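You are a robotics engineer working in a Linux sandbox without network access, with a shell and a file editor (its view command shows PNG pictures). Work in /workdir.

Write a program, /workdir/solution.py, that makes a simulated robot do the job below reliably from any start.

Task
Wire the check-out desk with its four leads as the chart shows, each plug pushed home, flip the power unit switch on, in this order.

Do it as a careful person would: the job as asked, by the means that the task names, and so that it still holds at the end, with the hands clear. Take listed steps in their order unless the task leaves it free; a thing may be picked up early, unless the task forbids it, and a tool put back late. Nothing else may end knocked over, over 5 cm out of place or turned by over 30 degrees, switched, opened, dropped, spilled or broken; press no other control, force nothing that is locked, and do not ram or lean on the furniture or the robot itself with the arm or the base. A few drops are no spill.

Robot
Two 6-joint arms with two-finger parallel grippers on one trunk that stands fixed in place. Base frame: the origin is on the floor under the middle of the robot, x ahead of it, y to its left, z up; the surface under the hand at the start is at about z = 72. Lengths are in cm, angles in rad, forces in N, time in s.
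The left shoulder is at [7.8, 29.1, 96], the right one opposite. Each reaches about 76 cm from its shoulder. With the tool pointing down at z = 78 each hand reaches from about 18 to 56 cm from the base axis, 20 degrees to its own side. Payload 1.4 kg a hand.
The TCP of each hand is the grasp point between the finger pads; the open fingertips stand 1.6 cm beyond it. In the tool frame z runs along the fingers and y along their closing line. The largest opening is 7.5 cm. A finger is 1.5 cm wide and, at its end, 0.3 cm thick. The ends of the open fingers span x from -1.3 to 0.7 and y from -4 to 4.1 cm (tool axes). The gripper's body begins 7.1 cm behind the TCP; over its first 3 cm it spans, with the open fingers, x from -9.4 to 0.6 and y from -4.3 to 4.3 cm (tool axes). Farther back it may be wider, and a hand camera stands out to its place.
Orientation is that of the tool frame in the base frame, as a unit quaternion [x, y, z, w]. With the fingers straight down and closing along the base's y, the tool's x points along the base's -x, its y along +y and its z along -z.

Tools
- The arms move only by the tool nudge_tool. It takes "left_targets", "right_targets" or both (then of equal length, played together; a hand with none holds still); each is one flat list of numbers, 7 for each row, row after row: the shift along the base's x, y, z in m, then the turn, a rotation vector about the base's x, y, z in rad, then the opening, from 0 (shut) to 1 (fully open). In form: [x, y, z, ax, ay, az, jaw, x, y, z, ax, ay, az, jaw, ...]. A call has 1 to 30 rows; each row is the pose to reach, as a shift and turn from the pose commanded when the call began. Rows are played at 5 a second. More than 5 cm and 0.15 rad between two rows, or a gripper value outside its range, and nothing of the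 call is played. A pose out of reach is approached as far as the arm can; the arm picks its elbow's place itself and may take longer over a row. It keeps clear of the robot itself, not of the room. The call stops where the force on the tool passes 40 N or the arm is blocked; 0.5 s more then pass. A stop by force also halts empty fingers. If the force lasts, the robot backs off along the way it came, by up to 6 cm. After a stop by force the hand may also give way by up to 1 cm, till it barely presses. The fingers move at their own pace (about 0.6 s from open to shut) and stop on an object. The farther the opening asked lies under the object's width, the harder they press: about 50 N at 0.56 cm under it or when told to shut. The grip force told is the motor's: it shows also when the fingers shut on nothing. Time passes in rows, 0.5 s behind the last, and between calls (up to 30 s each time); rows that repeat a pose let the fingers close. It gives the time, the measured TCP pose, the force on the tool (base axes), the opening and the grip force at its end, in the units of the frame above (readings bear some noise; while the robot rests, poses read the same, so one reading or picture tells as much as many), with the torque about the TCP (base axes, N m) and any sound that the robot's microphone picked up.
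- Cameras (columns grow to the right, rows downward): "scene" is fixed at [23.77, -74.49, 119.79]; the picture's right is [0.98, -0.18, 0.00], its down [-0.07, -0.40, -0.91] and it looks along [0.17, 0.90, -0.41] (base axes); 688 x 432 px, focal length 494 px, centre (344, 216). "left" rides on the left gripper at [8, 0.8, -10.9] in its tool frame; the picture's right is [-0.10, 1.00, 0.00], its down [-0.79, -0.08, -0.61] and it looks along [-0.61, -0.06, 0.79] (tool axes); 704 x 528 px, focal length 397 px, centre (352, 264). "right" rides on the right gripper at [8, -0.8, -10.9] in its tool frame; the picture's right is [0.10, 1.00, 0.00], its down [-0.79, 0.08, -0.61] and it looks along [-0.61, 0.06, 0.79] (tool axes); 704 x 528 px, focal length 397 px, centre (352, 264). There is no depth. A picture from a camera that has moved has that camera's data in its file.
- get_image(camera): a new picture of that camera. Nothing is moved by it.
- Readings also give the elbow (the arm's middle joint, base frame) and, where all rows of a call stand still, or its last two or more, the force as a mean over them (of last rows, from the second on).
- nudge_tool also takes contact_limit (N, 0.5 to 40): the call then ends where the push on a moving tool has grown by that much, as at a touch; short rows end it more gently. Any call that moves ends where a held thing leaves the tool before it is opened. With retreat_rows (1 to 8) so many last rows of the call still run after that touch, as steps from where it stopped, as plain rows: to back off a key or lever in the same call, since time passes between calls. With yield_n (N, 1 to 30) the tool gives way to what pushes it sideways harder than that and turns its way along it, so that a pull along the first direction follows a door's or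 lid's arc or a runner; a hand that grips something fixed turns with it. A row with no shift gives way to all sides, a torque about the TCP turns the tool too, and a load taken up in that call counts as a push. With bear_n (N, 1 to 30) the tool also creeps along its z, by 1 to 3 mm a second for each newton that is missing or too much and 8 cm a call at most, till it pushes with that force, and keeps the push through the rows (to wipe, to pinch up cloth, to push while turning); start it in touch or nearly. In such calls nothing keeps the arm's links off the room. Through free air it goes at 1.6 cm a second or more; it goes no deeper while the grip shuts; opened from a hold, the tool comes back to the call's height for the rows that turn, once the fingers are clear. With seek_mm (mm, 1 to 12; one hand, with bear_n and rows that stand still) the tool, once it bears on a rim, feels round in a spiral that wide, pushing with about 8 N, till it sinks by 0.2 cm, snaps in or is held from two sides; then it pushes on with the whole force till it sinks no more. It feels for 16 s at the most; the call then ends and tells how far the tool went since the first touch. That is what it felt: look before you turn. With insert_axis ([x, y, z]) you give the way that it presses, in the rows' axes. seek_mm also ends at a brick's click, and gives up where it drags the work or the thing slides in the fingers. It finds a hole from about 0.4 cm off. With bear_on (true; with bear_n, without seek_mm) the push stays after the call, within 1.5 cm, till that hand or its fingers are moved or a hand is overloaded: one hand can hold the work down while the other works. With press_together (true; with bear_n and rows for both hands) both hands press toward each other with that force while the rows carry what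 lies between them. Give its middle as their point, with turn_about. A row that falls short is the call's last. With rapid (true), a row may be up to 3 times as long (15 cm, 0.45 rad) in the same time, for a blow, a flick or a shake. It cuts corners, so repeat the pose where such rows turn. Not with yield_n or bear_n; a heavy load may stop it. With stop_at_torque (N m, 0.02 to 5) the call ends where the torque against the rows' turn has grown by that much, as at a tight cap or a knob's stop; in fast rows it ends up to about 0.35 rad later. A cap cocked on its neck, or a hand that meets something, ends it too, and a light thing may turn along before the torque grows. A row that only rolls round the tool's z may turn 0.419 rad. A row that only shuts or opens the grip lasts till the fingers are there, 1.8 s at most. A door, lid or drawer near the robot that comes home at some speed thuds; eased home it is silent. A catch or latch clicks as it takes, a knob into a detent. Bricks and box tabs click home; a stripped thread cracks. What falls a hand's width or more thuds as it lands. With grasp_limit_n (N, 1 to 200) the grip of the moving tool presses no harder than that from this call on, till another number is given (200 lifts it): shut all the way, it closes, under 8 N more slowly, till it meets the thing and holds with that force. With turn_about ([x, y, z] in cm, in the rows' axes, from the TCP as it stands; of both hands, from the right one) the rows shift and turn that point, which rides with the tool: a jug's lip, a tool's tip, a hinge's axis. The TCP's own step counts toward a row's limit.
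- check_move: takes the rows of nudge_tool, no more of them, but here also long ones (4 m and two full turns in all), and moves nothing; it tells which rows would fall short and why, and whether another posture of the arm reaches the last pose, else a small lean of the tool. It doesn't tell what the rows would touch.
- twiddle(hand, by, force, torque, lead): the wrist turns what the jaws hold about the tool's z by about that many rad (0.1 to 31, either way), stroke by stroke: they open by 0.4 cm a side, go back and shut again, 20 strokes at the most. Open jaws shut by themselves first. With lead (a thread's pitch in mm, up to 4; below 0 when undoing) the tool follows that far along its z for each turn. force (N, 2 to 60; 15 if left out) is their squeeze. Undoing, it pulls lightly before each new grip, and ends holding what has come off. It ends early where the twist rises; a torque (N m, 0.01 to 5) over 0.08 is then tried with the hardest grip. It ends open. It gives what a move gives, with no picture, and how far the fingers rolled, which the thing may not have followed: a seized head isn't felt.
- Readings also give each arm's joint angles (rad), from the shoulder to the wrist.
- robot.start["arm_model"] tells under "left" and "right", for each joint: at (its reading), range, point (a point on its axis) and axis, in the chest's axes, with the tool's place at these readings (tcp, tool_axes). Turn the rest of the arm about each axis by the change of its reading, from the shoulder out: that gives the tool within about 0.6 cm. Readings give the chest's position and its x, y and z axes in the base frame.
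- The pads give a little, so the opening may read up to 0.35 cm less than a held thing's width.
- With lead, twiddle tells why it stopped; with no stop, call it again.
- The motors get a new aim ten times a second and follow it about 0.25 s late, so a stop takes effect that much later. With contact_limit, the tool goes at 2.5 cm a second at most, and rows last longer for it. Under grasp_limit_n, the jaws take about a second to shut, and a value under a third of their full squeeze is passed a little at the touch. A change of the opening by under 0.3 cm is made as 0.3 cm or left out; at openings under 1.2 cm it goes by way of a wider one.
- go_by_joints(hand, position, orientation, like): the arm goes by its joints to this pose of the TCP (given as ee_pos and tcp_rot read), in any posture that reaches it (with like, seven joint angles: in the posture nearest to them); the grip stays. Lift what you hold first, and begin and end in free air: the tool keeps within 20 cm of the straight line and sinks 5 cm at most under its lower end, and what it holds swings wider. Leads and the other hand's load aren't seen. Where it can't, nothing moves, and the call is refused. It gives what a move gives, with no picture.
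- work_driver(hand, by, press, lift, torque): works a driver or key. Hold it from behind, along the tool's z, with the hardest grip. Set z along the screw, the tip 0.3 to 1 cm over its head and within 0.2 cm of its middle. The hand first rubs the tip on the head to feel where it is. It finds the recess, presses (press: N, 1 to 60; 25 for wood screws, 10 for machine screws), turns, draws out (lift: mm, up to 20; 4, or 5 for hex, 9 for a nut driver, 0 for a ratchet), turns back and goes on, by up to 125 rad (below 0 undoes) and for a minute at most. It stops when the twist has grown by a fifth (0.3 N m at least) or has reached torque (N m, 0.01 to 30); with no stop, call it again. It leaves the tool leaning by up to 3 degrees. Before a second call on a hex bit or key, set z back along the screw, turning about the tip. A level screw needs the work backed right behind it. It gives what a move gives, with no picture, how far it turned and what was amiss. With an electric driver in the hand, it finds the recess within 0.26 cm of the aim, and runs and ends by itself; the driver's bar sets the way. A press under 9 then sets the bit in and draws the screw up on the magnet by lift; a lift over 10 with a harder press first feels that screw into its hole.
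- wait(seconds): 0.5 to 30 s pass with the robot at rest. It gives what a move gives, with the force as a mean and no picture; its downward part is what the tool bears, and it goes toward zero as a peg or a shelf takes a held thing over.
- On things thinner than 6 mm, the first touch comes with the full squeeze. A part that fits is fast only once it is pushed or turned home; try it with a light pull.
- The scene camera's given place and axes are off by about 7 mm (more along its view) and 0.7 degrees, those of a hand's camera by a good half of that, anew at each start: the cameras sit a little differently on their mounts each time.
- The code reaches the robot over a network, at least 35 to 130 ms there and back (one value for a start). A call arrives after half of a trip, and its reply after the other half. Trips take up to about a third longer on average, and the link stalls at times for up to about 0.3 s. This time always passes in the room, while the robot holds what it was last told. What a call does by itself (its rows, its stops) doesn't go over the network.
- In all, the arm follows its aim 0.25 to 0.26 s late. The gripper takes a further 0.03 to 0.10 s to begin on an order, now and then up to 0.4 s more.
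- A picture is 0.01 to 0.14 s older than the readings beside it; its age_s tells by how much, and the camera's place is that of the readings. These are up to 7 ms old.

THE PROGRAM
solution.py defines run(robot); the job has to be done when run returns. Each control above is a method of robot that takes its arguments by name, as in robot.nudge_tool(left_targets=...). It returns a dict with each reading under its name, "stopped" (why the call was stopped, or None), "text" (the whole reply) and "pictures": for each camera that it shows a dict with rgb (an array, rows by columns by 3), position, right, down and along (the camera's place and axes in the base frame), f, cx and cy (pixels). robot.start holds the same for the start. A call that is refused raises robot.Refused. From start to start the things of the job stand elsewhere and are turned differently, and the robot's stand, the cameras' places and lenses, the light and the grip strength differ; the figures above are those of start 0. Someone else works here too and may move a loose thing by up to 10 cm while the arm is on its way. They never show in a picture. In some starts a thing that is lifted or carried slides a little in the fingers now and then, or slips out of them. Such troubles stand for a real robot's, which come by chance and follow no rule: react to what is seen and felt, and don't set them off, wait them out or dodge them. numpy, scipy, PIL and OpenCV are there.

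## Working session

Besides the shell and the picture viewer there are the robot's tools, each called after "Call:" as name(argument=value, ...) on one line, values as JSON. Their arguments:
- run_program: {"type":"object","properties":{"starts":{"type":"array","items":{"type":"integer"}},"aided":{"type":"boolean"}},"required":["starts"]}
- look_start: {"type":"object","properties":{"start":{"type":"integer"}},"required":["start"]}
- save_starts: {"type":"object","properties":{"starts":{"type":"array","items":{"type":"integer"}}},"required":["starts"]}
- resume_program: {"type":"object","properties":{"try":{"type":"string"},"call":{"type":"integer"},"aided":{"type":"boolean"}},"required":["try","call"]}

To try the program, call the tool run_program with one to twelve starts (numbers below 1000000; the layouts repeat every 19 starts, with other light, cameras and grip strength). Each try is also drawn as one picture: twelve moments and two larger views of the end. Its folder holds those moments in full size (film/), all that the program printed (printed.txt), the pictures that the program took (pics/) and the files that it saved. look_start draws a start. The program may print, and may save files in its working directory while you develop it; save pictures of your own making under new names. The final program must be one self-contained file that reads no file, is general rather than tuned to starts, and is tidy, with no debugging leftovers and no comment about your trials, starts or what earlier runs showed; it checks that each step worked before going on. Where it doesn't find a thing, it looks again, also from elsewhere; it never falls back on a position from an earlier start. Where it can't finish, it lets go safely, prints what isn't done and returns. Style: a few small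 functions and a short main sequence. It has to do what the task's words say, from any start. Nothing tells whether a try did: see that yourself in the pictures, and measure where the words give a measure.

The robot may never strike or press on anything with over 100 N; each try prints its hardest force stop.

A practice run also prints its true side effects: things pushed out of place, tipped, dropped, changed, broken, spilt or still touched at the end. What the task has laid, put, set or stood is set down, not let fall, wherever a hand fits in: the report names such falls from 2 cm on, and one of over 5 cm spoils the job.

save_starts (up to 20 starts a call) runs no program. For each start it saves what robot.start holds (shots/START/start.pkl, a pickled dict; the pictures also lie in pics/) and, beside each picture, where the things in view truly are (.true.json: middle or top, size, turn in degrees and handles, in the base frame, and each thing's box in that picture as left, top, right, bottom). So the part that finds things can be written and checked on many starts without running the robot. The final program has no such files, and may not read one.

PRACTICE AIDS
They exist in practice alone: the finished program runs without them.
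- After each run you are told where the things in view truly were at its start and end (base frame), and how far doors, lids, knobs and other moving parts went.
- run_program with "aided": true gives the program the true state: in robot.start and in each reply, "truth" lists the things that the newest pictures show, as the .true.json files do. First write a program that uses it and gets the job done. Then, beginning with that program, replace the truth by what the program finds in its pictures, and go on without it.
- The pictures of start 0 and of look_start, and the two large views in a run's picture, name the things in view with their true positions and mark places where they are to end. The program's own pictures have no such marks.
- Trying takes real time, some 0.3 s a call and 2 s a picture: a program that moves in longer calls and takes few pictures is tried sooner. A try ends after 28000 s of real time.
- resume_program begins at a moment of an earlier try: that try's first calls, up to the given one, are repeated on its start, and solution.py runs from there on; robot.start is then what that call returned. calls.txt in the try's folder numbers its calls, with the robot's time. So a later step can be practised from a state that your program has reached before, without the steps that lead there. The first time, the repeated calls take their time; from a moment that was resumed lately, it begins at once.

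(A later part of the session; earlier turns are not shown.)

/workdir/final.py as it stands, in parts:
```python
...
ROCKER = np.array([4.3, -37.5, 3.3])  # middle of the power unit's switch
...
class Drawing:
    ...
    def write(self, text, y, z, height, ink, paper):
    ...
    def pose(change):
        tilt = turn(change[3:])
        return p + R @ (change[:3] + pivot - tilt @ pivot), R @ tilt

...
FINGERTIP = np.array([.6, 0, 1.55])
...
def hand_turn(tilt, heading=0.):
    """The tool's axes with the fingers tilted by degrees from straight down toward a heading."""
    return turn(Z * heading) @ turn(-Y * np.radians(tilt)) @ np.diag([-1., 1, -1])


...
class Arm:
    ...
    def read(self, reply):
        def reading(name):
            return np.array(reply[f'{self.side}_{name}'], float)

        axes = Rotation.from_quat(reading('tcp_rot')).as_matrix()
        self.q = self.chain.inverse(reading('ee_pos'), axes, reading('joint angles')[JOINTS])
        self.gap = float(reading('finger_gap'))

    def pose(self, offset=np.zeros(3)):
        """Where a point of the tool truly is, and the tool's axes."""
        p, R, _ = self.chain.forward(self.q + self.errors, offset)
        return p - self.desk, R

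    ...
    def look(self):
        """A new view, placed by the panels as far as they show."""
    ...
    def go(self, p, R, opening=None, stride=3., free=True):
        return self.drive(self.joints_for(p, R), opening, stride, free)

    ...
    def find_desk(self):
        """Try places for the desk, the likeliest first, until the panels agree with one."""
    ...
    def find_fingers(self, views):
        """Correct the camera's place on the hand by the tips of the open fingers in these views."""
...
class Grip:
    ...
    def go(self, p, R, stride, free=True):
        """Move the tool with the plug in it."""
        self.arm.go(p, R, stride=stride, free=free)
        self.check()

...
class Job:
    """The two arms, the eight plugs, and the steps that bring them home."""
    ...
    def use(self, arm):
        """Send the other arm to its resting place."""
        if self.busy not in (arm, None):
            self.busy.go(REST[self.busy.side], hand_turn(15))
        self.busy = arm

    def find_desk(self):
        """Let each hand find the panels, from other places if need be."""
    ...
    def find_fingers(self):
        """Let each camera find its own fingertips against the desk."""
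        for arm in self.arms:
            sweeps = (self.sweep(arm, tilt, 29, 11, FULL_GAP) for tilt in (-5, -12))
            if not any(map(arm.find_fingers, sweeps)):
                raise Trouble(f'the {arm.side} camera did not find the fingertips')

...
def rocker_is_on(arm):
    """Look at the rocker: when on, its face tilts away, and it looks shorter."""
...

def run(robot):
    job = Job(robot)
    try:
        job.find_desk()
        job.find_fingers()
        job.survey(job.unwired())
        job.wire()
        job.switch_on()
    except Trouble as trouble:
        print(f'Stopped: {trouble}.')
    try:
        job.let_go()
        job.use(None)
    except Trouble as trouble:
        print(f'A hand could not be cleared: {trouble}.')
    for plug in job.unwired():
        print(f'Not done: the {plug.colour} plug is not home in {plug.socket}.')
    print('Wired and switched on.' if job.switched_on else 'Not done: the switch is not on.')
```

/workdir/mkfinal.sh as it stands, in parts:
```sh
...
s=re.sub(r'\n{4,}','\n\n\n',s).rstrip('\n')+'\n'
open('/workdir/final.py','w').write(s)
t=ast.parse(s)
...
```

View /workdir/view/a.png

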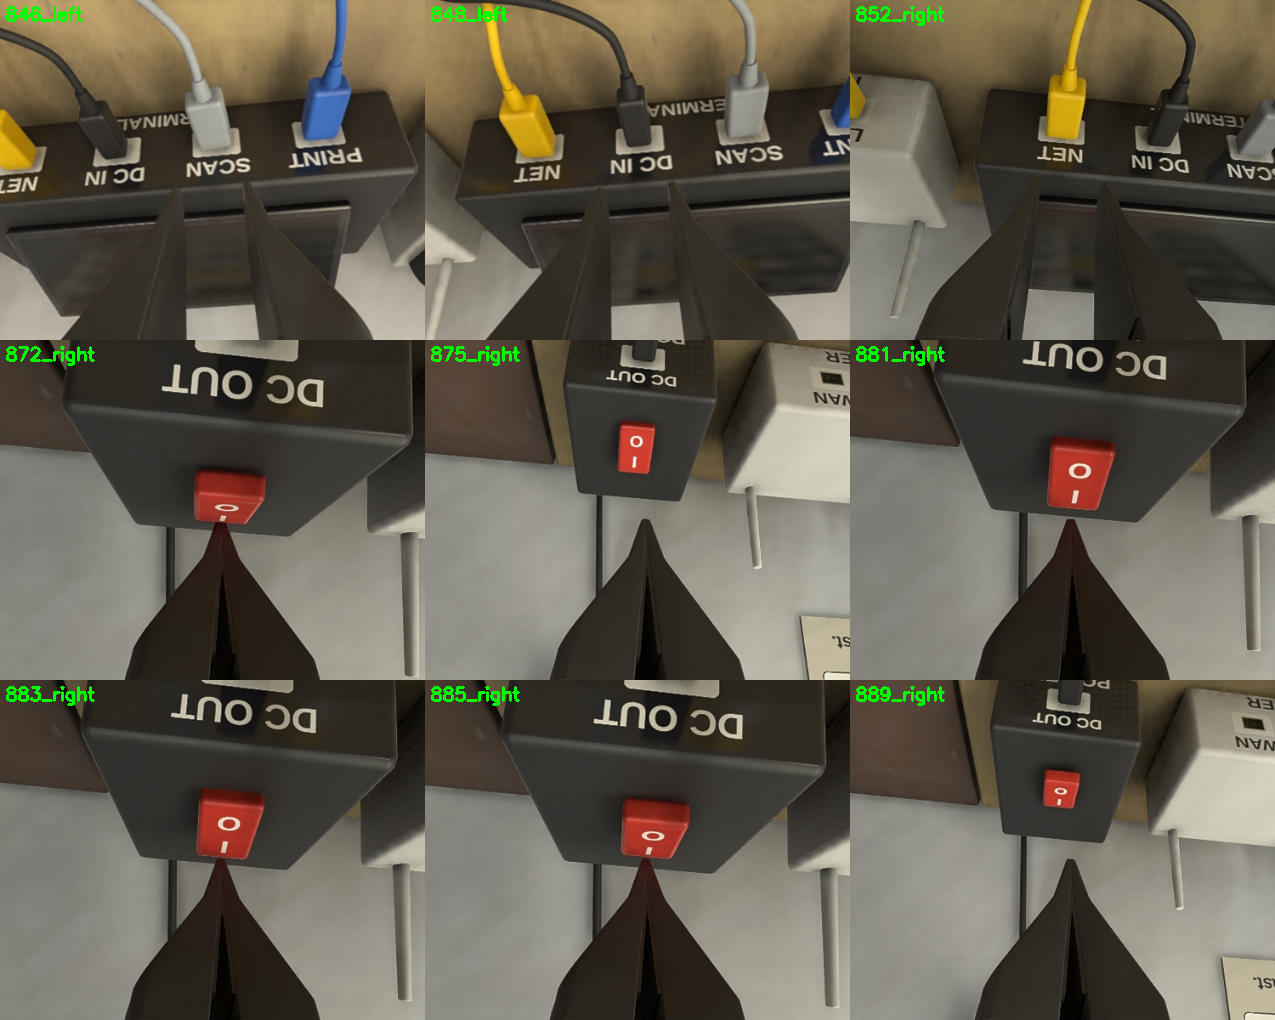

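```bash
cd /workdir && python3 - <<'EOF'
import glob,json,re,numpy as np
for d in sorted(glob.glob('runs/01[4-7]_start*')):
    fs=sorted(glob.glob(d+'/pics/*_right.json'),key=lambda f:int(re.findall(r'(\d+)_',f.split('/')[-1])[0]))[-30:]
    P=[json.load(open(f)) for f in fs]
    pos=np.array([p['position'] for p in P])
    last=pos[-1]
    looks=[i for i,p in enumerate(pos) if np.linalg.norm(p-last)<1.2]
    print(d,'looks',looks,'steps',np.diff(looks)-1)
EOF
```

```text
runs/014_start22 looks [23, 29] steps [5]
runs/014_start25 looks [23, 29] steps [5]
runs/014_start31 looks [21, 29] steps [7]
runs/014_start32 looks [15, 23, 29] steps [7 5]
runs/015_start19 looks [7, 15, 23, 29] steps [7 7 5]
runs/015_start20 looks [23, 29] steps [5]
runs/015_start21 looks [23, 29] steps [5]
runs/015_start23 looks [23, 29] steps [5]
runs/015_start24 looks [23, 29] steps [5]
runs/015_start26 looks [23, 29] steps [5]
runs/015_start27 looks [23, 29] steps [5]
runs/015_start28 looks [23, 29] steps [5]
runs/015_start29 looks [23, 29] steps [5]
runs/015_start41 looks [24, 29] steps [4]
runs/016_start30 looks [23, 29] steps [5]
runs/016_start33 looks [23, 29] steps [5]
runs/016_start34 looks [24, 29] steps [4]
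runs/016_start35 looks [23, 29] steps [5]
runs/017_start1900 looks [23, 29] steps [5]
runs/017_start1901 looks [24, 29] steps [4]
runs/017_start1902 looks [23, 29] steps [5]
runs/017_start1903 looks [23, 29] steps [5]
runs/017_start1904 looks [23, 29] steps [5]
runs/017_start1905 looks [23, 29] steps [5]
runs/017_start1906 looks [15, 23, 29] steps [7 5]
runs/017_start1912 looks [23, 29] steps [5]
runs/017_start1913 looks [23, 29] steps [5]
runs/017_start1915 looks [23, 29] steps [5]
runs/017_start1917 looks [23, 29] steps [5]
runs/017_start1918 looks [23, 29] steps [5]
```

```bash
cd /workdir && ls runs/015_start19 && tail -70 runs/015_start19/log.txt | cut -c1-220; python3 - <<'EOF'
import glob,cv2,numpy as np,re
fs=sorted(glob.glob('/workdir/runs/015_start19/pics/*.png'),key=lambda f:int(re.findall(r'(\d+)_',f.split('/')[-1])[0]))[-30:]
sel=[fs[i] for i in (10,11,12,13,14, 18,19,20,21,22, 24,25,26,27,28)]
ims=[]
for f in sel:
    im=cv2.imread(f); im=cv2.resize(im[60:300,240:480],None,fx=1.05,fy=1.05); cv2.putText(im,f.split('/')[-1],(5,20),0,.6,(0,255,0),2); ims.append(im)
cv2.imwrite('/workdir/view/a.png',np.vstack([np.hstack(ims[i:i+5]) for i in (0,5,10)]))
EOF
```

```text
calls.txt
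film
film.png
log.pkl
log.txt
pics
printed.txt
solution.py
 look #224 l inspect<wire 23 tcp [-3.64  2.77  6.97] surprise [ 0.01  0.03 -0.05]
   inspect TERMINAL SCAN 0.92 [-0.1   0.01  0.03]
l 657.0 at [-3.57 -2.93  7.14] e [-0.02  1.33 -0.94  1.04  0.66  0.71] F [-5.4  3.   0.9] gap 2.5 
 look #225 l inspect<wire 23 tcp [-3.67 -3.    7.06] surprise [-0.05 -0.11 -0.06]
   inspect TERMINAL DC IN 0.61 [-0.04  0.02  0.02]
l 658.5 at [-3.61 -8.36  7.04] e [-0.05  1.34 -0.94  0.92  0.44  0.79] F [-5.2  4.7  0.3] gap 2.5 
 look #226 l inspect<wire 22 tcp [-3.64 -8.26  6.96] surprise [ 0.03  0.09 -0.07]
   inspect TERMINAL NET 0.84 [-0.04  0.01  0.03]
l 662.1 at [-11.91  27.81  13.35] e [-0.27 -1.03 -1.07  0.88 -0.47 -0.81] F [ 0.1 -0.8 -3.2] gap 2.5 
r 664.5 at [ -3.66 -20.04   6.84] e [ 0.06  0.71 -0.74 -0.87  0.5   0.47] F [-5.2 -3.1  1.4] gap 2.5 
 look #227 r inspect<wire 21 tcp [ -3.7  -20.21   6.72] surprise [-0.   -0.18 -0.14]
   inspect ROUTER LAN 0.87 [ 0.02 -0.02 -0.03]
r 666.9 at [ -3.52 -37.75   6.68] e [-0.11 -1.32  0.59 -0.53 -0.56 -0.98] F [ 6.   1.  -1.2] gap 2.5 
 look #228 r inspect<wire 19 tcp [ -3.52 -37.47   6.77] surprise [0.05 0.28 0.07]
   inspect POWER DC OUT 0.67 [0.03 0.   0.03]
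r 668.6 at [ -2.   -37.46  14.08] e [ 0.16 -0.82 -0.67  0.53  0.48 -0.95] F [ 0.2 -0.2 -1.9] gap 0.0 
 look #229 r rocker<switch_on 16 tcp [ -2.09 -37.58  14.07] surprise [-0.06 -0.1  -0.01]
rocker 4.85
r 670.6 at [  4.45 -37.62   9.93] e [-0.08  0.69  0.93 -1.11  0.48 -0.72] F [ 1.5 -0.1  1.9] gap 0.0 
 look #230 r switch_on<run 0 tcp [  4.42 -37.63   9.96] surprise [0. 0. 0.]
r 672.2 at [  4.16 -37.34   6.95] e [ 0.01  0.92  0.27 -0.81 -0.59  0.42] F [-0.6 -0.1  2.1] gap 0.0 
 look #231 r switch_on<run 5 tcp [  4.1  -37.46   6.89] surprise [-0.03 -0.08 -0.07]
r 673.8 at [  4.27 -37.61   6.29] e [-0.14  1.06 -0.75 -1.38  0.34  0.47] F [-5.8 -0.1  2. ] gap 0.0 
 look #232 r switch_on<run 5 tcp [  4.23 -37.43   6.29] surprise [-0.02  0.19 -0.02]
r 675.5 at [  4.7  -37.43   6.01] e [-0.25  1.07  0.67 -0.99  0.13  0.24] F [ 0.  -0.8  2.9] gap 0.0 
 look #233 r switch_on<run 5 tcp [  4.69 -37.39   6.03] surprise [0.01 0.04 0.02]
r 677.1 at [  4.82 -37.42   5.77] e [-0.25  1.21  0.63 -0.69  0.07 -0.81] F [ 1.2 -0.1  3.1] gap 0.0 
 look #234 r switch_on<run 5 tcp [  4.8  -37.38   5.78] surprise [ 0.02  0.04 -0.02]
r 678.3 at [  5.   -37.37   5.58] e [-0.28  1.35  0.68 -0.4   0.35 -0.6 ] F [0.  0.7 3.7] gap 0.0 
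 look #235 r switch_on<run 5 tcp [  4.98 -37.37   5.58] surprise [0.   0.04 0.  ]
r 679.8 at [  5.19 -37.35   5.34] e [-0.28  1.56  0.75 -0.15  0.39 -0.43] F [0.3 0.4 4.2] gap 0.0 
 look #236 r switch_on<run 5 tcp [  5.16 -37.37   5.36] surprise [ 0.02 -0.03 -0.  ]
r 681.9 at [  4.39 -37.5    9.53] e [-0.26 -1.32 -0.48  0.15  0.11 -0.46] F [ 0.   0.6 -3.1] gap 0.0 
r 683.5 at [ -1.9  -37.46  13.55] e [ 0.1  -1.05 -1.07  1.15 -0.57  0.44] F [ 1.7 -0.9 -2.4] gap 0.0 
 look #237 r rocker<switch_on 16 tcp [ -1.91 -37.74  13.57] surprise [ 0.   -0.29  0.02]
rocker 4.9
r 685.5 at [  4.83 -37.52  10.03] e [-0.15  0.87  0.71 -1.08  0.41 -0.75] F [0.6 0.4 3.4] gap 0.0 
 look #238 r switch_on<run 0 tcp [  4.79 -37.52  10.07] surprise [0. 0. 0.]
r 687.0 at [  4.65 -37.42   7.05] e [ 0.04  0.85  0.56 -0.79  0.17 -0.67] F [ 0.1 -0.4  2.4] gap 0.0 
 look #239 r switch_on<run 0 tcp [  4.6  -37.44   7.08] surprise [0. 0. 0.]
r 688.4 at [  4.71 -37.52   6.49] e [-0.23  1.03  0.93 -1.31 -0.   -0.54] F [0.  0.3 3.2] gap 0.0 
 look #240 r switch_on<run 5 tcp [  4.66 -37.38   6.46] surprise [-0.03  0.13 -0.06]
r 689.8 at [  4.66 -37.49   5.85] e [-0.26  1.15  0.64 -0.79  0.3  -0.9 ] F [0.4 1.2 4.2] gap 0.0 
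 look #241 r switch_on<run 5 tcp [  4.62 -37.39   5.87] surprise [0.   0.12 0.02]
r 691.5 at [  4.91 -37.46   5.72] e [-0.24  1.15 -0.32 -1.36  0.43 -0.57] F [-6.1 -0.2  1.6] gap 0.0 
 look #242 r switch_on<run 5 tcp [  4.85 -37.39   5.71] surprise [-0.06  0.1  -0.04]
r 693.4 at [  5.02 -37.34   5.43] e [-0.36  1.37  0.68 -0.03  0.44  0.32] F [-0.4  1.   3.6] gap 0.0 
 look #243 r switch_on<run 5 tcp [  5.03 -37.39   5.51] surprise [ 0.07 -0.04  0.05]
r 694.6 at [  5.21 -37.42   5.28] e [-0.26  1.62 -0.44  1.45  0.47  0.48] F [-5.  -0.5  2.5] gap 0.0 
 look #244 r switch_on<run 5 tcp [  5.18 -37.39   5.26] surprise [-0.02  0.03 -0.03]
r 696.6 at [  4.52 -37.45   9.59] e [-0.36 -1.24 -0.94  1.06  0.17  0.26] F [-0.5  0.5 -3.1] gap 0.0 !!  heard: click
r 698.2 at [ -2.   -37.49  13.76] e [ 0.1  -1.06 -0.75  0.87 -0.5   0.43] F [ 1.2 -1.1 -2.2] gap 0.0 
 look #245 r rocker<switch_on 16 tcp [ -2.03 -37.71  13.81] surprise [ 0.01 -0.26  0.03]
rocker 4.9
r 700.3 at [  4.17 -37.41   9.75] e [ 0.    0.85  0.87 -1.27  0.56 -0.95] F [ 0.2 -1.1  2. ] gap 0.0 
 look #246 r switch_on<run 0 tcp [  4.14 -37.44   9.78] surprise [0. 0. 0.]
r 701.8 at [  4.19 -37.49   7.01] e [-0.05  0.85  0.75 -1.08  0.48 -0.54] F [2.  0.1 2. ] gap 0.0 
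 look #247 r switch_on<run 4 tcp [  4.14 -37.45   7.01] surprise [-0.03  0.05 -0.01]
r 703.3 at [  4.28 -37.5    6.47] e [-0.09  1.12  0.81 -1.18  0.19  0.47] F [-0.3 -1.   1.8] gap 0.0 
 look #248 r switch_on<run 5 tcp [  4.25 -37.51   6.47] surprise [ 0.    0.   -0.01]
r 704.8 at [  4.21 -37.52   5.77] e [-0.2   1.1   0.78 -1.14 -0.63  0.21] F [-0.4 -0.3  3.1] gap 0.0 
 look #249 r switch_on<run 5 tcp [  4.18 -37.47   5.77] surprise [0.01 0.09 0.  ]
r 706.4 at [  4.31 -37.55   5.67] e [-0.05  1.44 -0.65 -1.4   0.18 -0.67] F [-7.  -1.2  3. ] gap 0.0 
 look #250 r switch_on<run 5 tcp [  4.27 -37.45   5.67] surprise [-0.03  0.12  0.  ]
r 708.3 at [  4.42 -37.38   5.18] e [-0.08  1.15  1.08 -1.13  0.38 -0.44] F [-0.3 -0.5  3.7] gap 0.0 !!  heard: click
r 710.2 at [  4.06 -37.5    9.6 ] e [-0.24 -1.23 -0.82  0.67  0.23 -0.36] F [-0.4  1.4 -3.6] gap 0.0 
r 711.8 at [ -2.09 -37.48  13.7 ] e [ 0.11 -1.04 -0.92  0.9  -0.38  0.67] F [ 0.  -1.  -2.8] gap 0.0 
 look #251 r rocker<switch_on 16 tcp [ -2.08 -37.71  13.73] surprise [ 0.03 -0.23  0.03]
rocker 3.6
r 713.7 at [-11.18 -35.01  13.92] e [ 0.16 -0.91  0.43  0.88  0.39  0.31] F [ 6.6  0.  -0.8] gap 0.0 
```

View /workdir/view/a.png

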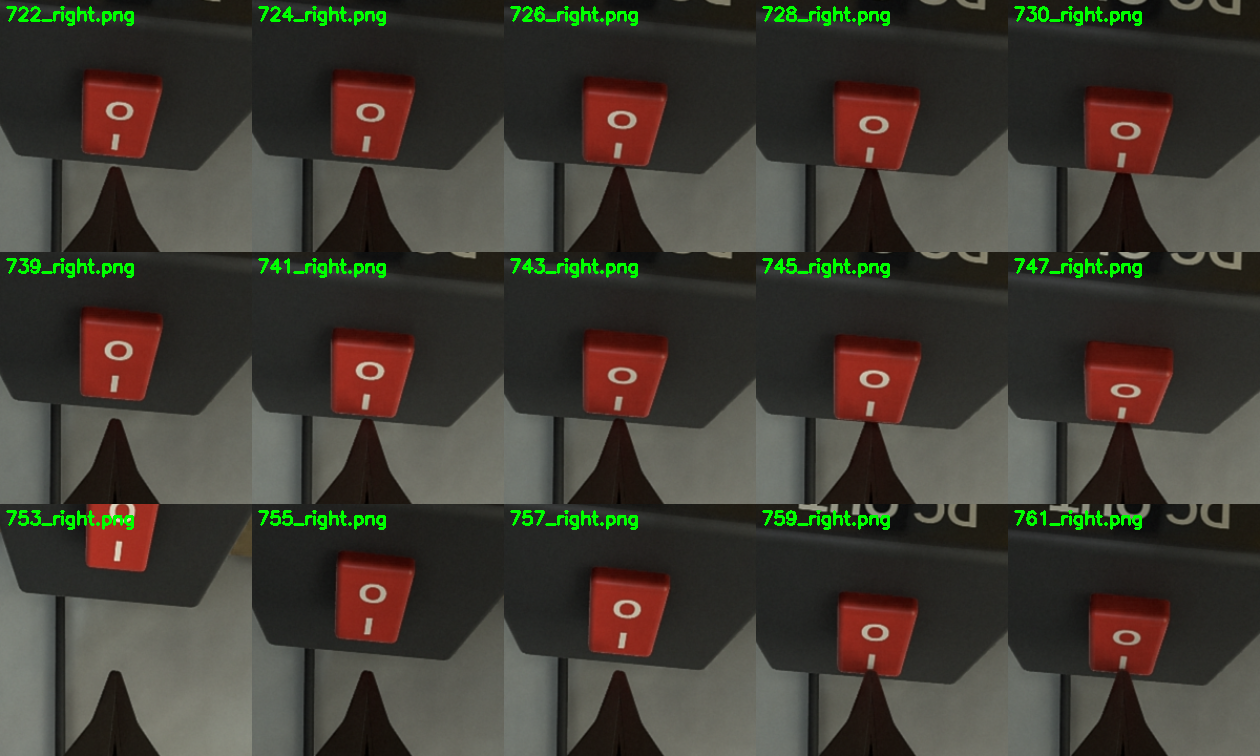

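```bash
cd /workdir && grep -h -o '"name": "power unit switch[^}]*}' shots/0/pics/*.true.json | head -2; python3 - <<'EOF'
import glob,cv2,numpy as np,re,json
for f in glob.glob('/workdir/shots/0/pics/*scene*.true.json'):
    t=json.load(open(f)); 
    for x in (t if isinstance(t,list) else t.values()):
        if 'switch' in str(x): print(str(x)[:400])
ims=[]
for d in sorted(glob.glob('/workdir/runs/01[5-7]_start*')):
    fs=sorted(glob.glob(d+'/pics/*_right.png'),key=lambda f:int(re.findall(r'(\d+)_',f.split('/')[-1])[0]))
    im=cv2.imread(fs[-2]); im=cv2.resize(im[110:260,280:430],None,fx=1.3,fy=1.3); cv2.putText(im,d.split('start')[-1],(5,20),0,.6,(0,255,0),2); ims.append(im)
ims=ims[:24]
cv2.imwrite('/workdir/view/a.png',np.vstack([np.hstack(ims[i:i+6]) for i in (0,6,12,18)]))
EOF
for d in runs/01[456]_start*; do echo $d $(grep -A40 -m1 '^rocker' $d/log.txt | grep -B1 -m1 click | grep -o ' at \[[^]]*\]\|tcp \[[^]]*\]' | tr '\n' ' ') $(grep '^rocker' $d/log.txt | tr '\n' ' '); done
```

```text
"name": "power unit switch", "centre": [53.5, -27.5, 78.3], "moves": "turns", "axis": [0.0, 1.0, 0.0], "pivot": [53.5, -27.5, 78.1], "now": -14.0, "shut_open": [-14.0, 14.0]}
"name": "power unit switch", "centre": [53.5, -27.5, 78.3], "moves": "turns", "axis": [0.0, 1.0, 0.0], "pivot": [53.5, -27.5, 78.1], "now": -14.0, "shut_open": [-14.0, 14.0]}
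[{'name': 'grey lead', 'centre': [27.1, -11.0, 72.2], 'corners': [[35.4, 7.3, 72.6], [22.8, 3.8, 72.2], [26.7, -26.4, 72.2], [39.8, -26.5, 72.6]], 'top_z': 72.6, 'box': [244, 264, 387, 411]}, {'name': 'grey plug', 'centre': [37.8, 7.6, 72.6], 'size': [1.8, 1.3, 5.1], 'yaw': -83.0, 'tilt': 90, 'foot_top_z': [72.0, 73.3], 'box': [316, 257, 343, 269]}, {'name': 'grey plug', 'centre': [42.1, -26.1, 72
runs/014_start22 tcp [ 4.57 -37.44 5.52] at [ 4.58 -37.49 5.2 ] rocker 4.8 rocker 3.6
runs/014_start25 tcp [ 4.72 -37.62 5.5 ] at [ 4.75 -37.58 5.1 ] rocker 4.8 rocker 3.6
runs/014_start31 rocker 4.8 rocker 3.6
runs/014_start32 tcp [ 4.69 -37.25 5.58] at [ 4.77 -37.42 5.14] rocker 4.8 rocker 4.8 rocker 3.55
runs/015_start19 tcp [ 5.18 -37.39 5.26] at [ 4.52 -37.45 9.59] rocker 4.85 rocker 4.9 rocker 4.9 rocker 3.6
runs/015_start20 tcp [ 4.54 -37.56 5.55] at [ 4.57 -37.53 5.18] rocker 4.85 rocker 3.6
runs/015_start21 tcp [ 4.58 -37.52 5.51] at [ 4.6 -37.48 5.15] rocker 4.8 rocker 3.55
runs/015_start23 tcp [ 4.4 -37.55 5.65] at [ 4.53 -37.52 5.19] rocker 4.85 rocker 3.6
runs/015_start24 tcp [ 4.53 -37.31 5.52] at [ 4.64 -37.34 5.2 ] rocker 4.85 rocker 3.6
runs/015_start26 tcp [ 4.58 -37.53 5.62] at [ 4.62 -37.52 5.14] rocker 4.9 rocker 3.5
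runs/015_start27 tcp [ 4.59 -37.41 5.55] at [ 4.63 -37.43 5.16] rocker 4.9 rocker 3.6
runs/015_start28 tcp [ 4.63 -37.36 5.7 ] at [ 4.61 -37.41 5.21] rocker 4.9 rocker 3.65
runs/015_start29 tcp [ 4.48 -37.35 5.61] at [ 4.61 -37.35 5.21] rocker 4.85 rocker 3.6
runs/015_start41 tcp [ 4.34 -37.44 5.8 ] at [ 4.55 -37.47 5.29] rocker 4.8 rocker 3.6
runs/016_start30 tcp [ 4.56 -37.55 5.57] at [ 4.61 -37.48 5.07] rocker 4.9 rocker 3.6
runs/016_start33 tcp [ 4.52 -37.43 5.55] at [ 4.69 -37.57 5.16] rocker 4.9 rocker 3.6
runs/016_start34 tcp [ 4.29 -37.52 5.78] at [ 4.49 -37.4 5.39] rocker 4.9 rocker 3.65
runs/016_start35 tcp [ 4.63 -37.38 5.72] at [ 4.73 -37.37 5.18] rocker 4.85 rocker 3.5
```

View /workdir/view/a.png

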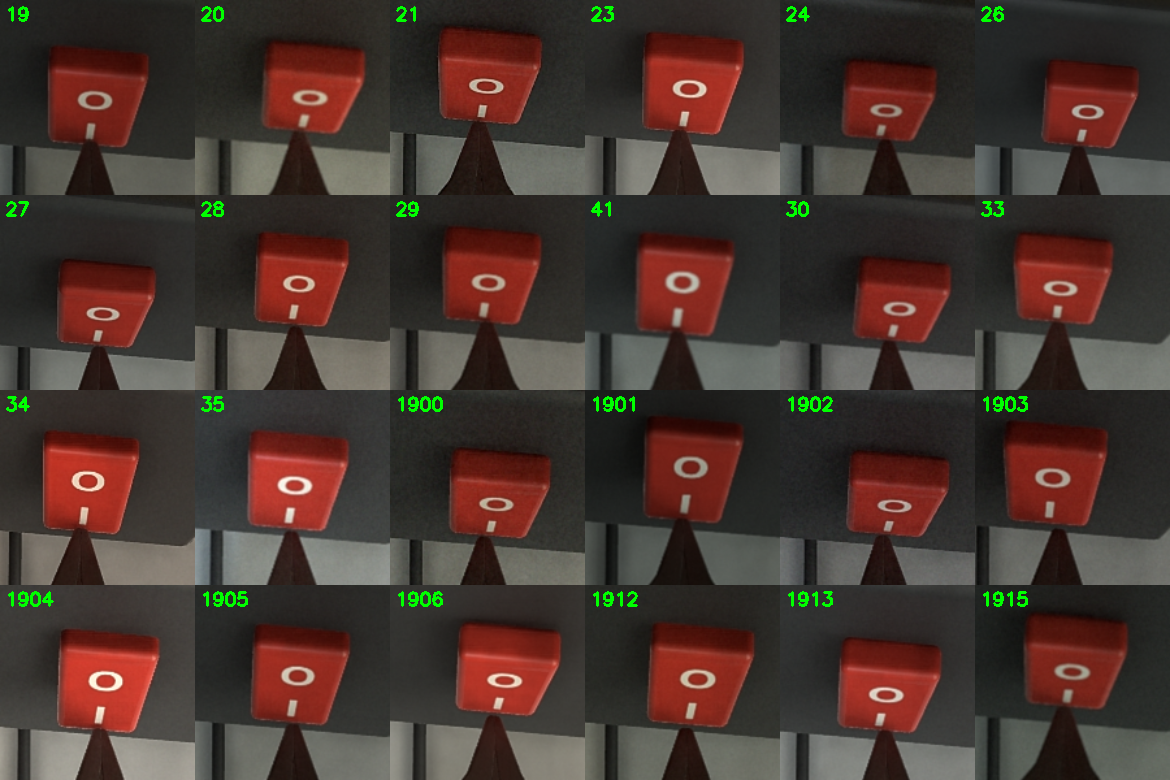

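```bash
cd /workdir && cp solution.py final_017.py && python3 - <<'EOF'
s=open('/workdir/final.py').read()
s=s[:s.index('def run(robot):')]
s+='''
def trial(arm, place):
    R = hand_turn(42)
    over = place - R @ FINGERTIP
    for height in (5, 2.2, 1.4, .9, .5, .1, -.4, -.9):
        r = arm.go(over + height * Z, R, stride=2 if height > 2 else .5, free=height > 1)
        if r.get('heard'):
            break
        arm.look()
    tip = arm.pose(FINGERTIP)[0] - ROCKER
    arm.go(over + 5 * Z, R, stride=1.5, free=False)
    return height, tip.round(2).tolist()


def run(robot):
    job = Job(robot)
    job.find_desk()
    job.find_fingers()
    arm = job.arms[0]
    job.use(arm)
    on = rocker_is_on(arm)
    for ahead in (.55, .4, .25, .1):
        out = trial(arm, ROCKER + ahead * X)
        on = rocker_is_on(arm)
        print(ahead, on, *out)
        for back in (-1.1, -1.3, -.9):
            if on:
                trial(arm, ROCKER + back * X)
                on = rocker_is_on(arm)
        if on:
            print('stays on')
            return
'''
open('/workdir/solution.py','w').write(s)
EOF
```

```text
(no output)
```

Call:
run_program(starts=[19,32,31,1906,1903,20,25,1915], aided=false)

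```text
start 19: the program ran to its end; ended at 91 s after 97 calls; force stops 0; side effects: none; picture: runs/018_start19/film.png
truly, at the start (base frame, cm): grey lead middle [27.1, -11.0, 72.2]; grey plug middle [37.8, 7.6, 72.6], turned -83.0 degrees; grey plug middle [42.1, -26.1, 72.6], turned -83.0 degrees; blue lead middle [35.5, 21.9, 72.3]; blue plug middle [42.9, 32.1, 72.6], turned -83.0 degrees; blue plug middle [45.1, 13.7, 72.6], turned -83.0 degrees; yellow lead middle [30.4, -14.8, 72.3]; yellow plug middle [35.5, -3.3, 72.7], turned -70.0 degrees; yellow plug middle [41.7, -20.3, 72.7], turned -70.0 degrees; black lead middle [27.4, 31.6, 72.2]; black plug middle [44.1, 45.3, 72.6], turned -104.0 degrees; black plug middle [36.0, 11.8, 72.6], turned -104.0 degrees; power unit switch middle [53.5, -27.5, 78.3], turned to -14.0 degrees (shut -14.0, open 14.0)
truly, at the end (base frame, cm): grey lead middle [27.1, -11.0, 72.2]; grey plug middle [37.8, 7.6, 72.6], turned -83.0 degrees; grey plug middle [42.1, -26.1, 72.6], turned -83.0 degrees; blue lead middle [35.5, 21.9, 72.3]; blue plug middle [45.1, 13.7, 72.6], turned -83.0 degrees; yellow lead middle [30.4, -14.8, 72.3]; yellow plug middle [35.5, -3.3, 72.7], turned -70.0 degrees; yellow plug middle [41.7, -20.3, 72.7], turned -70.0 degrees; black lead middle [27.4, 31.6, 72.2]; black plug middle [44.1, 45.3, 72.6], turned -104.0 degrees; black plug middle [36.0, 11.8, 72.6], turned -104.0 degrees; power unit switch middle [53.5, -27.5, 78.3], turned to 14.0 degrees (shut -14.0, open 14.0); return carton middle [21.7, -51.5, 73.8], turned -90.0 degrees
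truly, parts that move: power unit switch turns from -14 (shut) to 14 (open) degrees: -14 at the start, -14 to 14 on the way, 14 at the end
0.55 True 0.1 [0.84, -0.02, 0.34]
stays on

start 32: the program ran to its end; ended at 97 s after 101 calls; force stops 0; side effects: none; picture: runs/018_start32/film.png
truly, at the start (base frame, cm): grey lead middle [21.6, -15.5, 72.2]; grey plug middle [34.2, 1.8, 72.6], turned -89.0 degrees; grey plug middle [35.1, -32.2, 72.6], turned -88.0 degrees; blue lead middle [19.5, 21.2, 72.6]; blue plug middle [25.1, 32.6, 72.6], turned -71.0 degrees; blue plug middle [30.1, 14.9, 72.6], turned -72.0 degrees; yellow lead middle [24.5, -13.6, 72.3]; yellow plug middle [30.1, -2.4, 72.7], turned -72.0 degrees; yellow plug middle [35.6, -19.5, 72.7], turned -72.0 degrees; black lead middle [21.4, 21.1, 72.2]; black plug middle [27.5, 42.1, 72.6], turned -64.0 degrees; black plug middle [39.5, 9.8, 72.6], turned -71.0 degrees; power unit switch middle [48.5, -27.5, 78.3], turned to -14.0 degrees (shut -14.0, open 14.0)
truly, at the end (base frame, cm): grey lead middle [21.6, -15.5, 72.2]; grey plug middle [34.2, 1.8, 72.6], turned -89.0 degrees; grey plug middle [35.1, -32.2, 72.6], turned -88.0 degrees; blue lead middle [19.5, 21.2, 72.6]; blue plug middle [25.1, 32.6, 72.6], turned -71.0 degrees; blue plug middle [30.1, 14.9, 72.6], turned -72.0 degrees; yellow lead middle [24.5, -13.6, 72.3]; yellow plug middle [30.1, -2.4, 72.7], turned -72.0 degrees; yellow plug middle [35.6, -19.5, 72.7], turned -72.0 degrees; black lead middle [21.4, 21.1, 72.2]; black plug middle [27.5, 42.1, 72.6], turned -64.0 degrees; black plug middle [39.5, 9.8, 72.6], turned -71.0 degrees; power unit switch middle [48.5, -27.5, 78.3], turned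 to 13.9 degrees (shut -14.0, open 14.0); return carton middle [16.7, -51.5, 73.8], turned -90.0 degrees
truly, parts that move: power unit switch turns from -14 (shut) to 14 (open) degrees: -14 at the start, -14 to 14 on the way, 13.9 at the end
0.55 True -0.9 [1.33, -0.01, 0.2]
stays on

start 31: the program ran to its end; ended at 92 s after 97 calls; force stops 0; side effects: none; picture: runs/018_start31/film.png
truly, at the start (base frame, cm): grey lead middle [29.3, -14.5, 72.3]; grey plug middle [43.1, -0.1, 72.7], turned -101.0 degrees; grey plug middle [41.5, -32.7, 72.6], turned -97.0 degrees; blue lead middle [32.7, 18.7, 72.3]; blue plug middle [37.7, 30.3, 72.6], turned -71.0 degrees; blue plug middle [43.8, 12.8, 72.6], turned -71.0 degrees; yellow lead middle [30.6, -10.8, 72.3]; yellow plug middle [42.0, -6.7, 72.7], turned -120.0 degrees; yellow plug middle [34.3, -23.4, 72.7], turned -122.0 degrees; black lead middle [25.5, 15.8, 72.2]; black plug middle [30.6, 37.3, 72.6], turned -66.0 degrees; black plug middle [43.5, 5.6, 72.6], turned -61.0 degrees; power unit switch middle [53.5, -32.5, 78.3], turned to -14.0 degrees (shut -14.0, open 14.0)
truly, at the end (base frame, cm): grey lead middle [29.3, -14.5, 72.3]; grey plug middle [43.1, -0.1, 72.7], turned -101.0 degrees; grey plug middle [41.5, -32.7, 72.6], turned -97.0 degrees; blue lead middle [32.7, 18.7, 72.3]; blue plug middle [37.7, 30.3, 72.6], turned -71.0 degrees; blue plug middle [43.8, 12.8, 72.6], turned -71.0 degrees; yellow lead middle [30.6, -10.8, 72.3]; yellow plug middle [42.0, -6.7, 72.7], turned -120.0 degrees; yellow plug middle [34.3, -23.4, 72.7], turned -122.0 degrees; black lead middle [25.5, 15.8, 72.2]; black plug middle [30.6, 37.3, 72.6], turned -66.0 degrees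; black plug middle [43.5, 5.6, 72.6], turned -61.0 degrees; power unit switch middle [53.5, -32.5, 78.3], turned to 13.9 degrees (shut -14.0, open 14.0)
truly, parts that move: power unit switch turns from -14 (shut) to 14 (open) degrees: -14 at the start, -14 to 14 on the way, 13.9 at the end
0.55 True 0.1 [0.8, 0.01, 0.37]
stays on

start 1906: the program ran to its end; ended at 99 s after 97 calls; force stops 0; side effects: none; picture: runs/018_start1906/film.png
truly, at the start (base frame, cm): grey lead middle [25.9, -17.5, 72.2]; grey plug middle [39.4, -0.9, 72.6], turned -92.0 degrees; grey plug middle [38.4, -34.9, 72.6], turned -92.0 degrees; blue lead middle [24.9, 27.0, 72.3]; blue plug middle [37.2, 29.6, 72.6], turned -126.0 degrees; blue plug middle [26.4, 14.6, 72.6], turned -125.0 degrees; yellow lead middle [27.7, -20.0, 72.3]; yellow plug middle [36.1, -10.7, 72.7], turned -88.0 degrees; yellow plug middle [36.7, -28.7, 72.7], turned -88.0 degrees; black lead middle [14.5, 24.4, 70.7]; black plug middle [25.5, 42.8, 72.7], turned -84.0 degrees; black plug middle [28.9, 8.5, 72.6], turned -85.0 degrees; power unit switch middle [48.5, -32.5, 78.3], turned to -14.0 degrees (shut -14.0, open 14.0)
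truly, at the end (base frame, cm): grey lead middle [25.9, -17.5, 72.2]; grey plug middle [39.4, -0.9, 72.6], turned -92.0 degrees; grey plug middle [38.4, -34.9, 72.6], turned -92.0 degrees; blue lead middle [24.9, 27.0, 72.3]; blue plug middle [37.2, 29.6, 72.6], turned -126.0 degrees; blue plug middle [26.4, 14.6, 72.6], turned -125.0 degrees; yellow lead middle [27.7, -20.0, 72.3]; yellow plug middle [36.1, -10.7, 72.7], turned -88.0 degrees; yellow plug middle [36.7, -28.7, 72.7], turned -88.0 degrees; black lead middle [14.5, 24.4, 70.7]; black plug middle [25.5, 42.8, 72.7], turned -84.0 degrees; black plug middle [28.9, 8.5, 72.6], turned -85.0 degrees; power unit switch middle [48.5, -32.5, 78.3], turned to 13.9 degrees (shut -14.0, open 14.0); return carton middle [16.7, -56.5, 73.8], turned -90.0 degrees
truly, parts that move: power unit switch turns from -14 (shut) to 14 (open) degrees: -14 at the start, -14 to 14 on the way, 13.9 at the end
0.55 True 0.1 [0.81, -0.21, 0.37]
stays on

start 1903: the program ran to its end; ended at 91 s after 97 calls; force stops 0; side effects: none; picture: runs/018_start1903/film.png
truly, at the start (base frame, cm): grey lead middle [31.0, -12.1, 72.3]; grey plug middle [43.5, 5.4, 72.6], turned -88.0 degrees; grey plug middle [44.5, -28.6, 72.6], turned -88.0 degrees; blue lead middle [22.8, 28.7, 72.4]; blue plug middle [33.3, 35.0, 72.6], turned -106.0 degrees; blue plug middle [29.0, 17.6, 72.6], turned -107.0 degrees; yellow lead middle [31.4, -13.9, 72.4]; yellow plug middle [33.9, -1.6, 72.8], turned -56.0 degrees; yellow plug middle [43.6, -16.8, 72.7], turned -57.0 degrees; black lead middle [25.3, 32.2, 72.3]; black plug middle [42.1, 45.3, 72.6], turned -102.0 degrees; black plug middle [33.3, 12.0, 72.6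], turned -109.0 degrees; power unit switch middle [53.5, -27.5, 78.3], turned to -14.0 degrees (shut -14.0, open 14.0)
truly, at the end (base frame, cm): grey lead middle [31.0, -12.1, 72.3]; grey plug middle [43.5, 5.4, 72.6], turned -88.0 degrees; grey plug middle [44.5, -28.6, 72.6], turned -88.0 degrees; blue lead middle [22.8, 28.7, 72.4]; blue plug middle [33.3, 35.0, 72.6], turned -106.0 degrees; blue plug middle [29.0, 17.6, 72.6], turned -107.0 degrees; yellow lead middle [31.4, -13.9, 72.4]; yellow plug middle [33.9, -1.6, 72.8], turned -56.0 degrees; yellow plug middle [43.6, -16.8, 72.7], turned -57.0 degrees; black lead middle [25.3, 32.2, 72.3]; black plug middle [42.1, 45.3, 72.6], turned -102.0 degrees; black plug middle [33.3, 12.0, 72.6], turned -109.0 degrees; power unit switch middle [53.5, -27.5, 78.3], turned to 14.0 degrees (shut -14.0, open 14.0)
truly, parts that move: power unit switch turns from -14 (shut) to 14 (open) degrees: -14 at the start, -14 to 14 on the way, 14 at the end
0.55 True 0.1 [0.77, -0.07, 0.37]
stays on

start 20: the program ran to its end; ended at 94 s after 97 calls; force stops 0; side effects: none; picture: runs/018_start20/film.png
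truly, at the start (base frame, cm): grey lead middle [21.4, -10.6, 72.2]; grey plug middle [32.9, 7.4, 72.6], turned -85.0 degrees; grey plug middle [35.8, -26.5, 72.6], turned -85.0 degrees; blue lead middle [30.0, 36.0, 72.3]; blue plug middle [38.6, 45.1, 72.6], turned -91.0 degrees; blue plug middle [38.4, 26.6, 72.6], turned -91.0 degrees; yellow lead middle [25.6, -13.2, 72.3]; yellow plug middle [31.3, -2.1, 72.7], turned -73.0 degrees; yellow plug middle [36.7, -19.2, 72.7], turned -73.0 degrees; black lead middle [17.6, 28.0, 72.2]; black plug middle [33.2, 13.1, 72.6], turned -81.0 degrees; power unit switch middle [48.5, -22.5, 78.3], turned to -14.0 degrees (shut -14.0, open 14.0)
truly, at the end (base frame, cm): grey lead middle [21.4, -10.6, 72.2]; grey plug middle [32.9, 7.4, 72.6], turned -85.0 degrees; grey plug middle [35.8, -26.5, 72.6], turned -85.0 degrees; blue lead middle [30.0, 36.0, 72.3]; blue plug middle [38.6, 45.1, 72.6], turned -91.0 degrees; blue plug middle [38.4, 26.6, 72.6], turned -91.0 degrees; yellow lead middle [25.6, -13.2, 72.3]; yellow plug middle [31.3, -2.1, 72.7], turned -73.0 degrees; yellow plug middle [36.7, -19.2, 72.7], turned -73.0 degrees; black lead middle [17.6, 28.0, 72.2]; black plug middle [27.6, 47.1, 72.6], turned -81.0 degrees; black plug middle [33.2, 13.1, 72.6], turned -81.0 degrees; power unit switch middle [48.5, -22.5, 78.3], turned to 13.8 degrees (shut -14.0, open 14.0); return carton middle [16.7, -46.5, 73.8], turned -90.0 degrees
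truly, parts that move: power unit switch turns from -14 (shut) to 14 (open) degrees: -14 at the start, -14 to 14 on the way, 13.8 at the end
0.55 True 0.1 [0.76, 0.07, 0.37]
stays on

start 25: the program ran to its end; ended at 90 s after 97 calls; force stops 0; side effects: none; picture: runs/018_start25/film.png
truly, at the start (base frame, cm): grey lead middle [25.9, -17.5, 72.2]; grey plug middle [39.4, -0.9, 72.6], turned -92.0 degrees; grey plug middle [38.4, -34.9, 72.6], turned -92.0 degrees; blue lead middle [24.9, 27.0, 72.3]; blue plug middle [37.2, 29.6, 72.6], turned -126.0 degrees; blue plug middle [26.4, 14.6, 72.6], turned -125.0 degrees; yellow lead middle [27.7, -20.0, 72.3]; yellow plug middle [36.1, -10.7, 72.7], turned -88.0 degrees; yellow plug middle [36.7, -28.7, 72.7], turned -88.0 degrees; black lead middle [14.5, 24.4, 70.7]; black plug middle [28.9, 8.5, 72.6], turned -85.0 degrees; power unit switch middle [48.5, -32.5, 78.3], turned to -14.0 degrees (shut -14.0, open 14.0)
truly, at the end (base frame, cm): grey lead middle [25.9, -17.5, 72.2]; grey plug middle [39.4, -0.9, 72.6], turned -92.0 degrees; grey plug middle [38.4, -34.9, 72.6], turned -92.0 degrees; blue lead middle [24.9, 27.0, 72.3]; blue plug middle [37.2, 29.6, 72.6], turned -126.0 degrees; blue plug middle [26.4, 14.6, 72.6], turned -125.0 degrees; yellow lead middle [27.7, -20.0, 72.3]; yellow plug middle [36.1, -10.7, 72.7], turned -88.0 degrees; yellow plug middle [36.7, -28.7, 72.7], turned -88.0 degrees; black lead middle [14.5, 24.4, 70.7]; black plug middle [25.5, 42.8, 72.7], turned -84.0 degrees; black plug middle [28.9, 8.5, 72.6], turned -85.0 degrees; power unit switch middle [48.5, -32.5, 78.3], turned to 13.8 degrees (shut -14.0, open 14.0)
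truly, parts that move: power unit switch turns from -14 (shut) to 14 (open) degrees: -14 at the start, -14 to 14 on the way, 13.8 at the end
0.55 True 0.1 [0.81, -0.09, 0.3]
stays on

start 1915: the program ran to its end; ended at 97 s after 97 calls; force stops 0; side effects: none; picture: runs/018_start1915/film.png
truly, at the start (base frame, cm): grey lead middle [18.4, -18.4, 72.2]; grey plug middle [28.1, 0.7, 72.6], turned -80.0 degrees; grey plug middle [34.2, -32.8, 72.6], turned -80.0 degrees; blue lead middle [24.7, 28.2, 72.3]; blue plug middle [37.1, 30.5, 72.6], turned -127.0 degrees; blue plug middle [26.0, 15.6, 72.6], turned -129.0 degrees; yellow lead middle [23.5, -21.1, 72.3]; yellow plug middle [30.4, -10.7, 72.7], turned -79.0 degrees; yellow plug middle [33.7, -28.4, 72.7], turned -79.0 degrees; black lead middle [27.2, 26.2, 72.3]; black plug middle [40.3, 43.2, 72.6], turned -91.0 degrees; black plug middle [39.9, 8.7, 72.6], turned -91.0 degrees; power unit switch middle [48.5, -32.5, 78.3], turned to -14.0 degrees (shut -14.0, open 14.0)
truly, at the end (base frame, cm): grey lead middle [18.4, -18.4, 72.2]; grey plug middle [28.1, 0.7, 72.6], turned -80.0 degrees; grey plug middle [34.2, -32.8, 72.6], turned -80.0 degrees; blue lead middle [24.7, 28.2, 72.3]; blue plug middle [37.1, 30.5, 72.6], turned -127.0 degrees; blue plug middle [26.0, 15.6, 72.6], turned -129.0 degrees; yellow lead middle [23.5, -21.1, 72.3]; yellow plug middle [30.4, -10.7, 72.7], turned -79.0 degrees; black lead middle [27.2, 26.2, 72.3]; black plug middle [40.3, 43.2, 72.6], turned -91.0 degrees; black plug middle [39.9, 8.7, 72.6], turned -91.0 degrees; power unit switch middle [48.5, -32.5, 78.3], turned to 14.0 degrees (shut -14.0, open 14.0); return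 carton middle [16.7, -56.5, 73.8], turned -90.0 degrees
truly, parts that move: power unit switch turns from -14 (shut) to 14 (open) degrees: -14 at the start, -14 to 14 on the way, 14 at the end
0.55 True 0.1 [0.97, -0.06, 0.34]
stays on
```

```bash
cd /workdir && python3 - <<'EOF'
s=open('/workdir/solution.py').read()
a=s.index("    for ahead in (.55, .4, .25, .1):")
s=s[:a]+'''    for ahead in (.05, .2, .35, .5):
        out = trial(arm, ROCKER + ahead * X)
        on = rocker_is_on(arm)
        print(ahead, on, *out)
        if on:
            return
'''
open('/workdir/solution.py','w').write(s)
EOF
```

```text
(no output)
```

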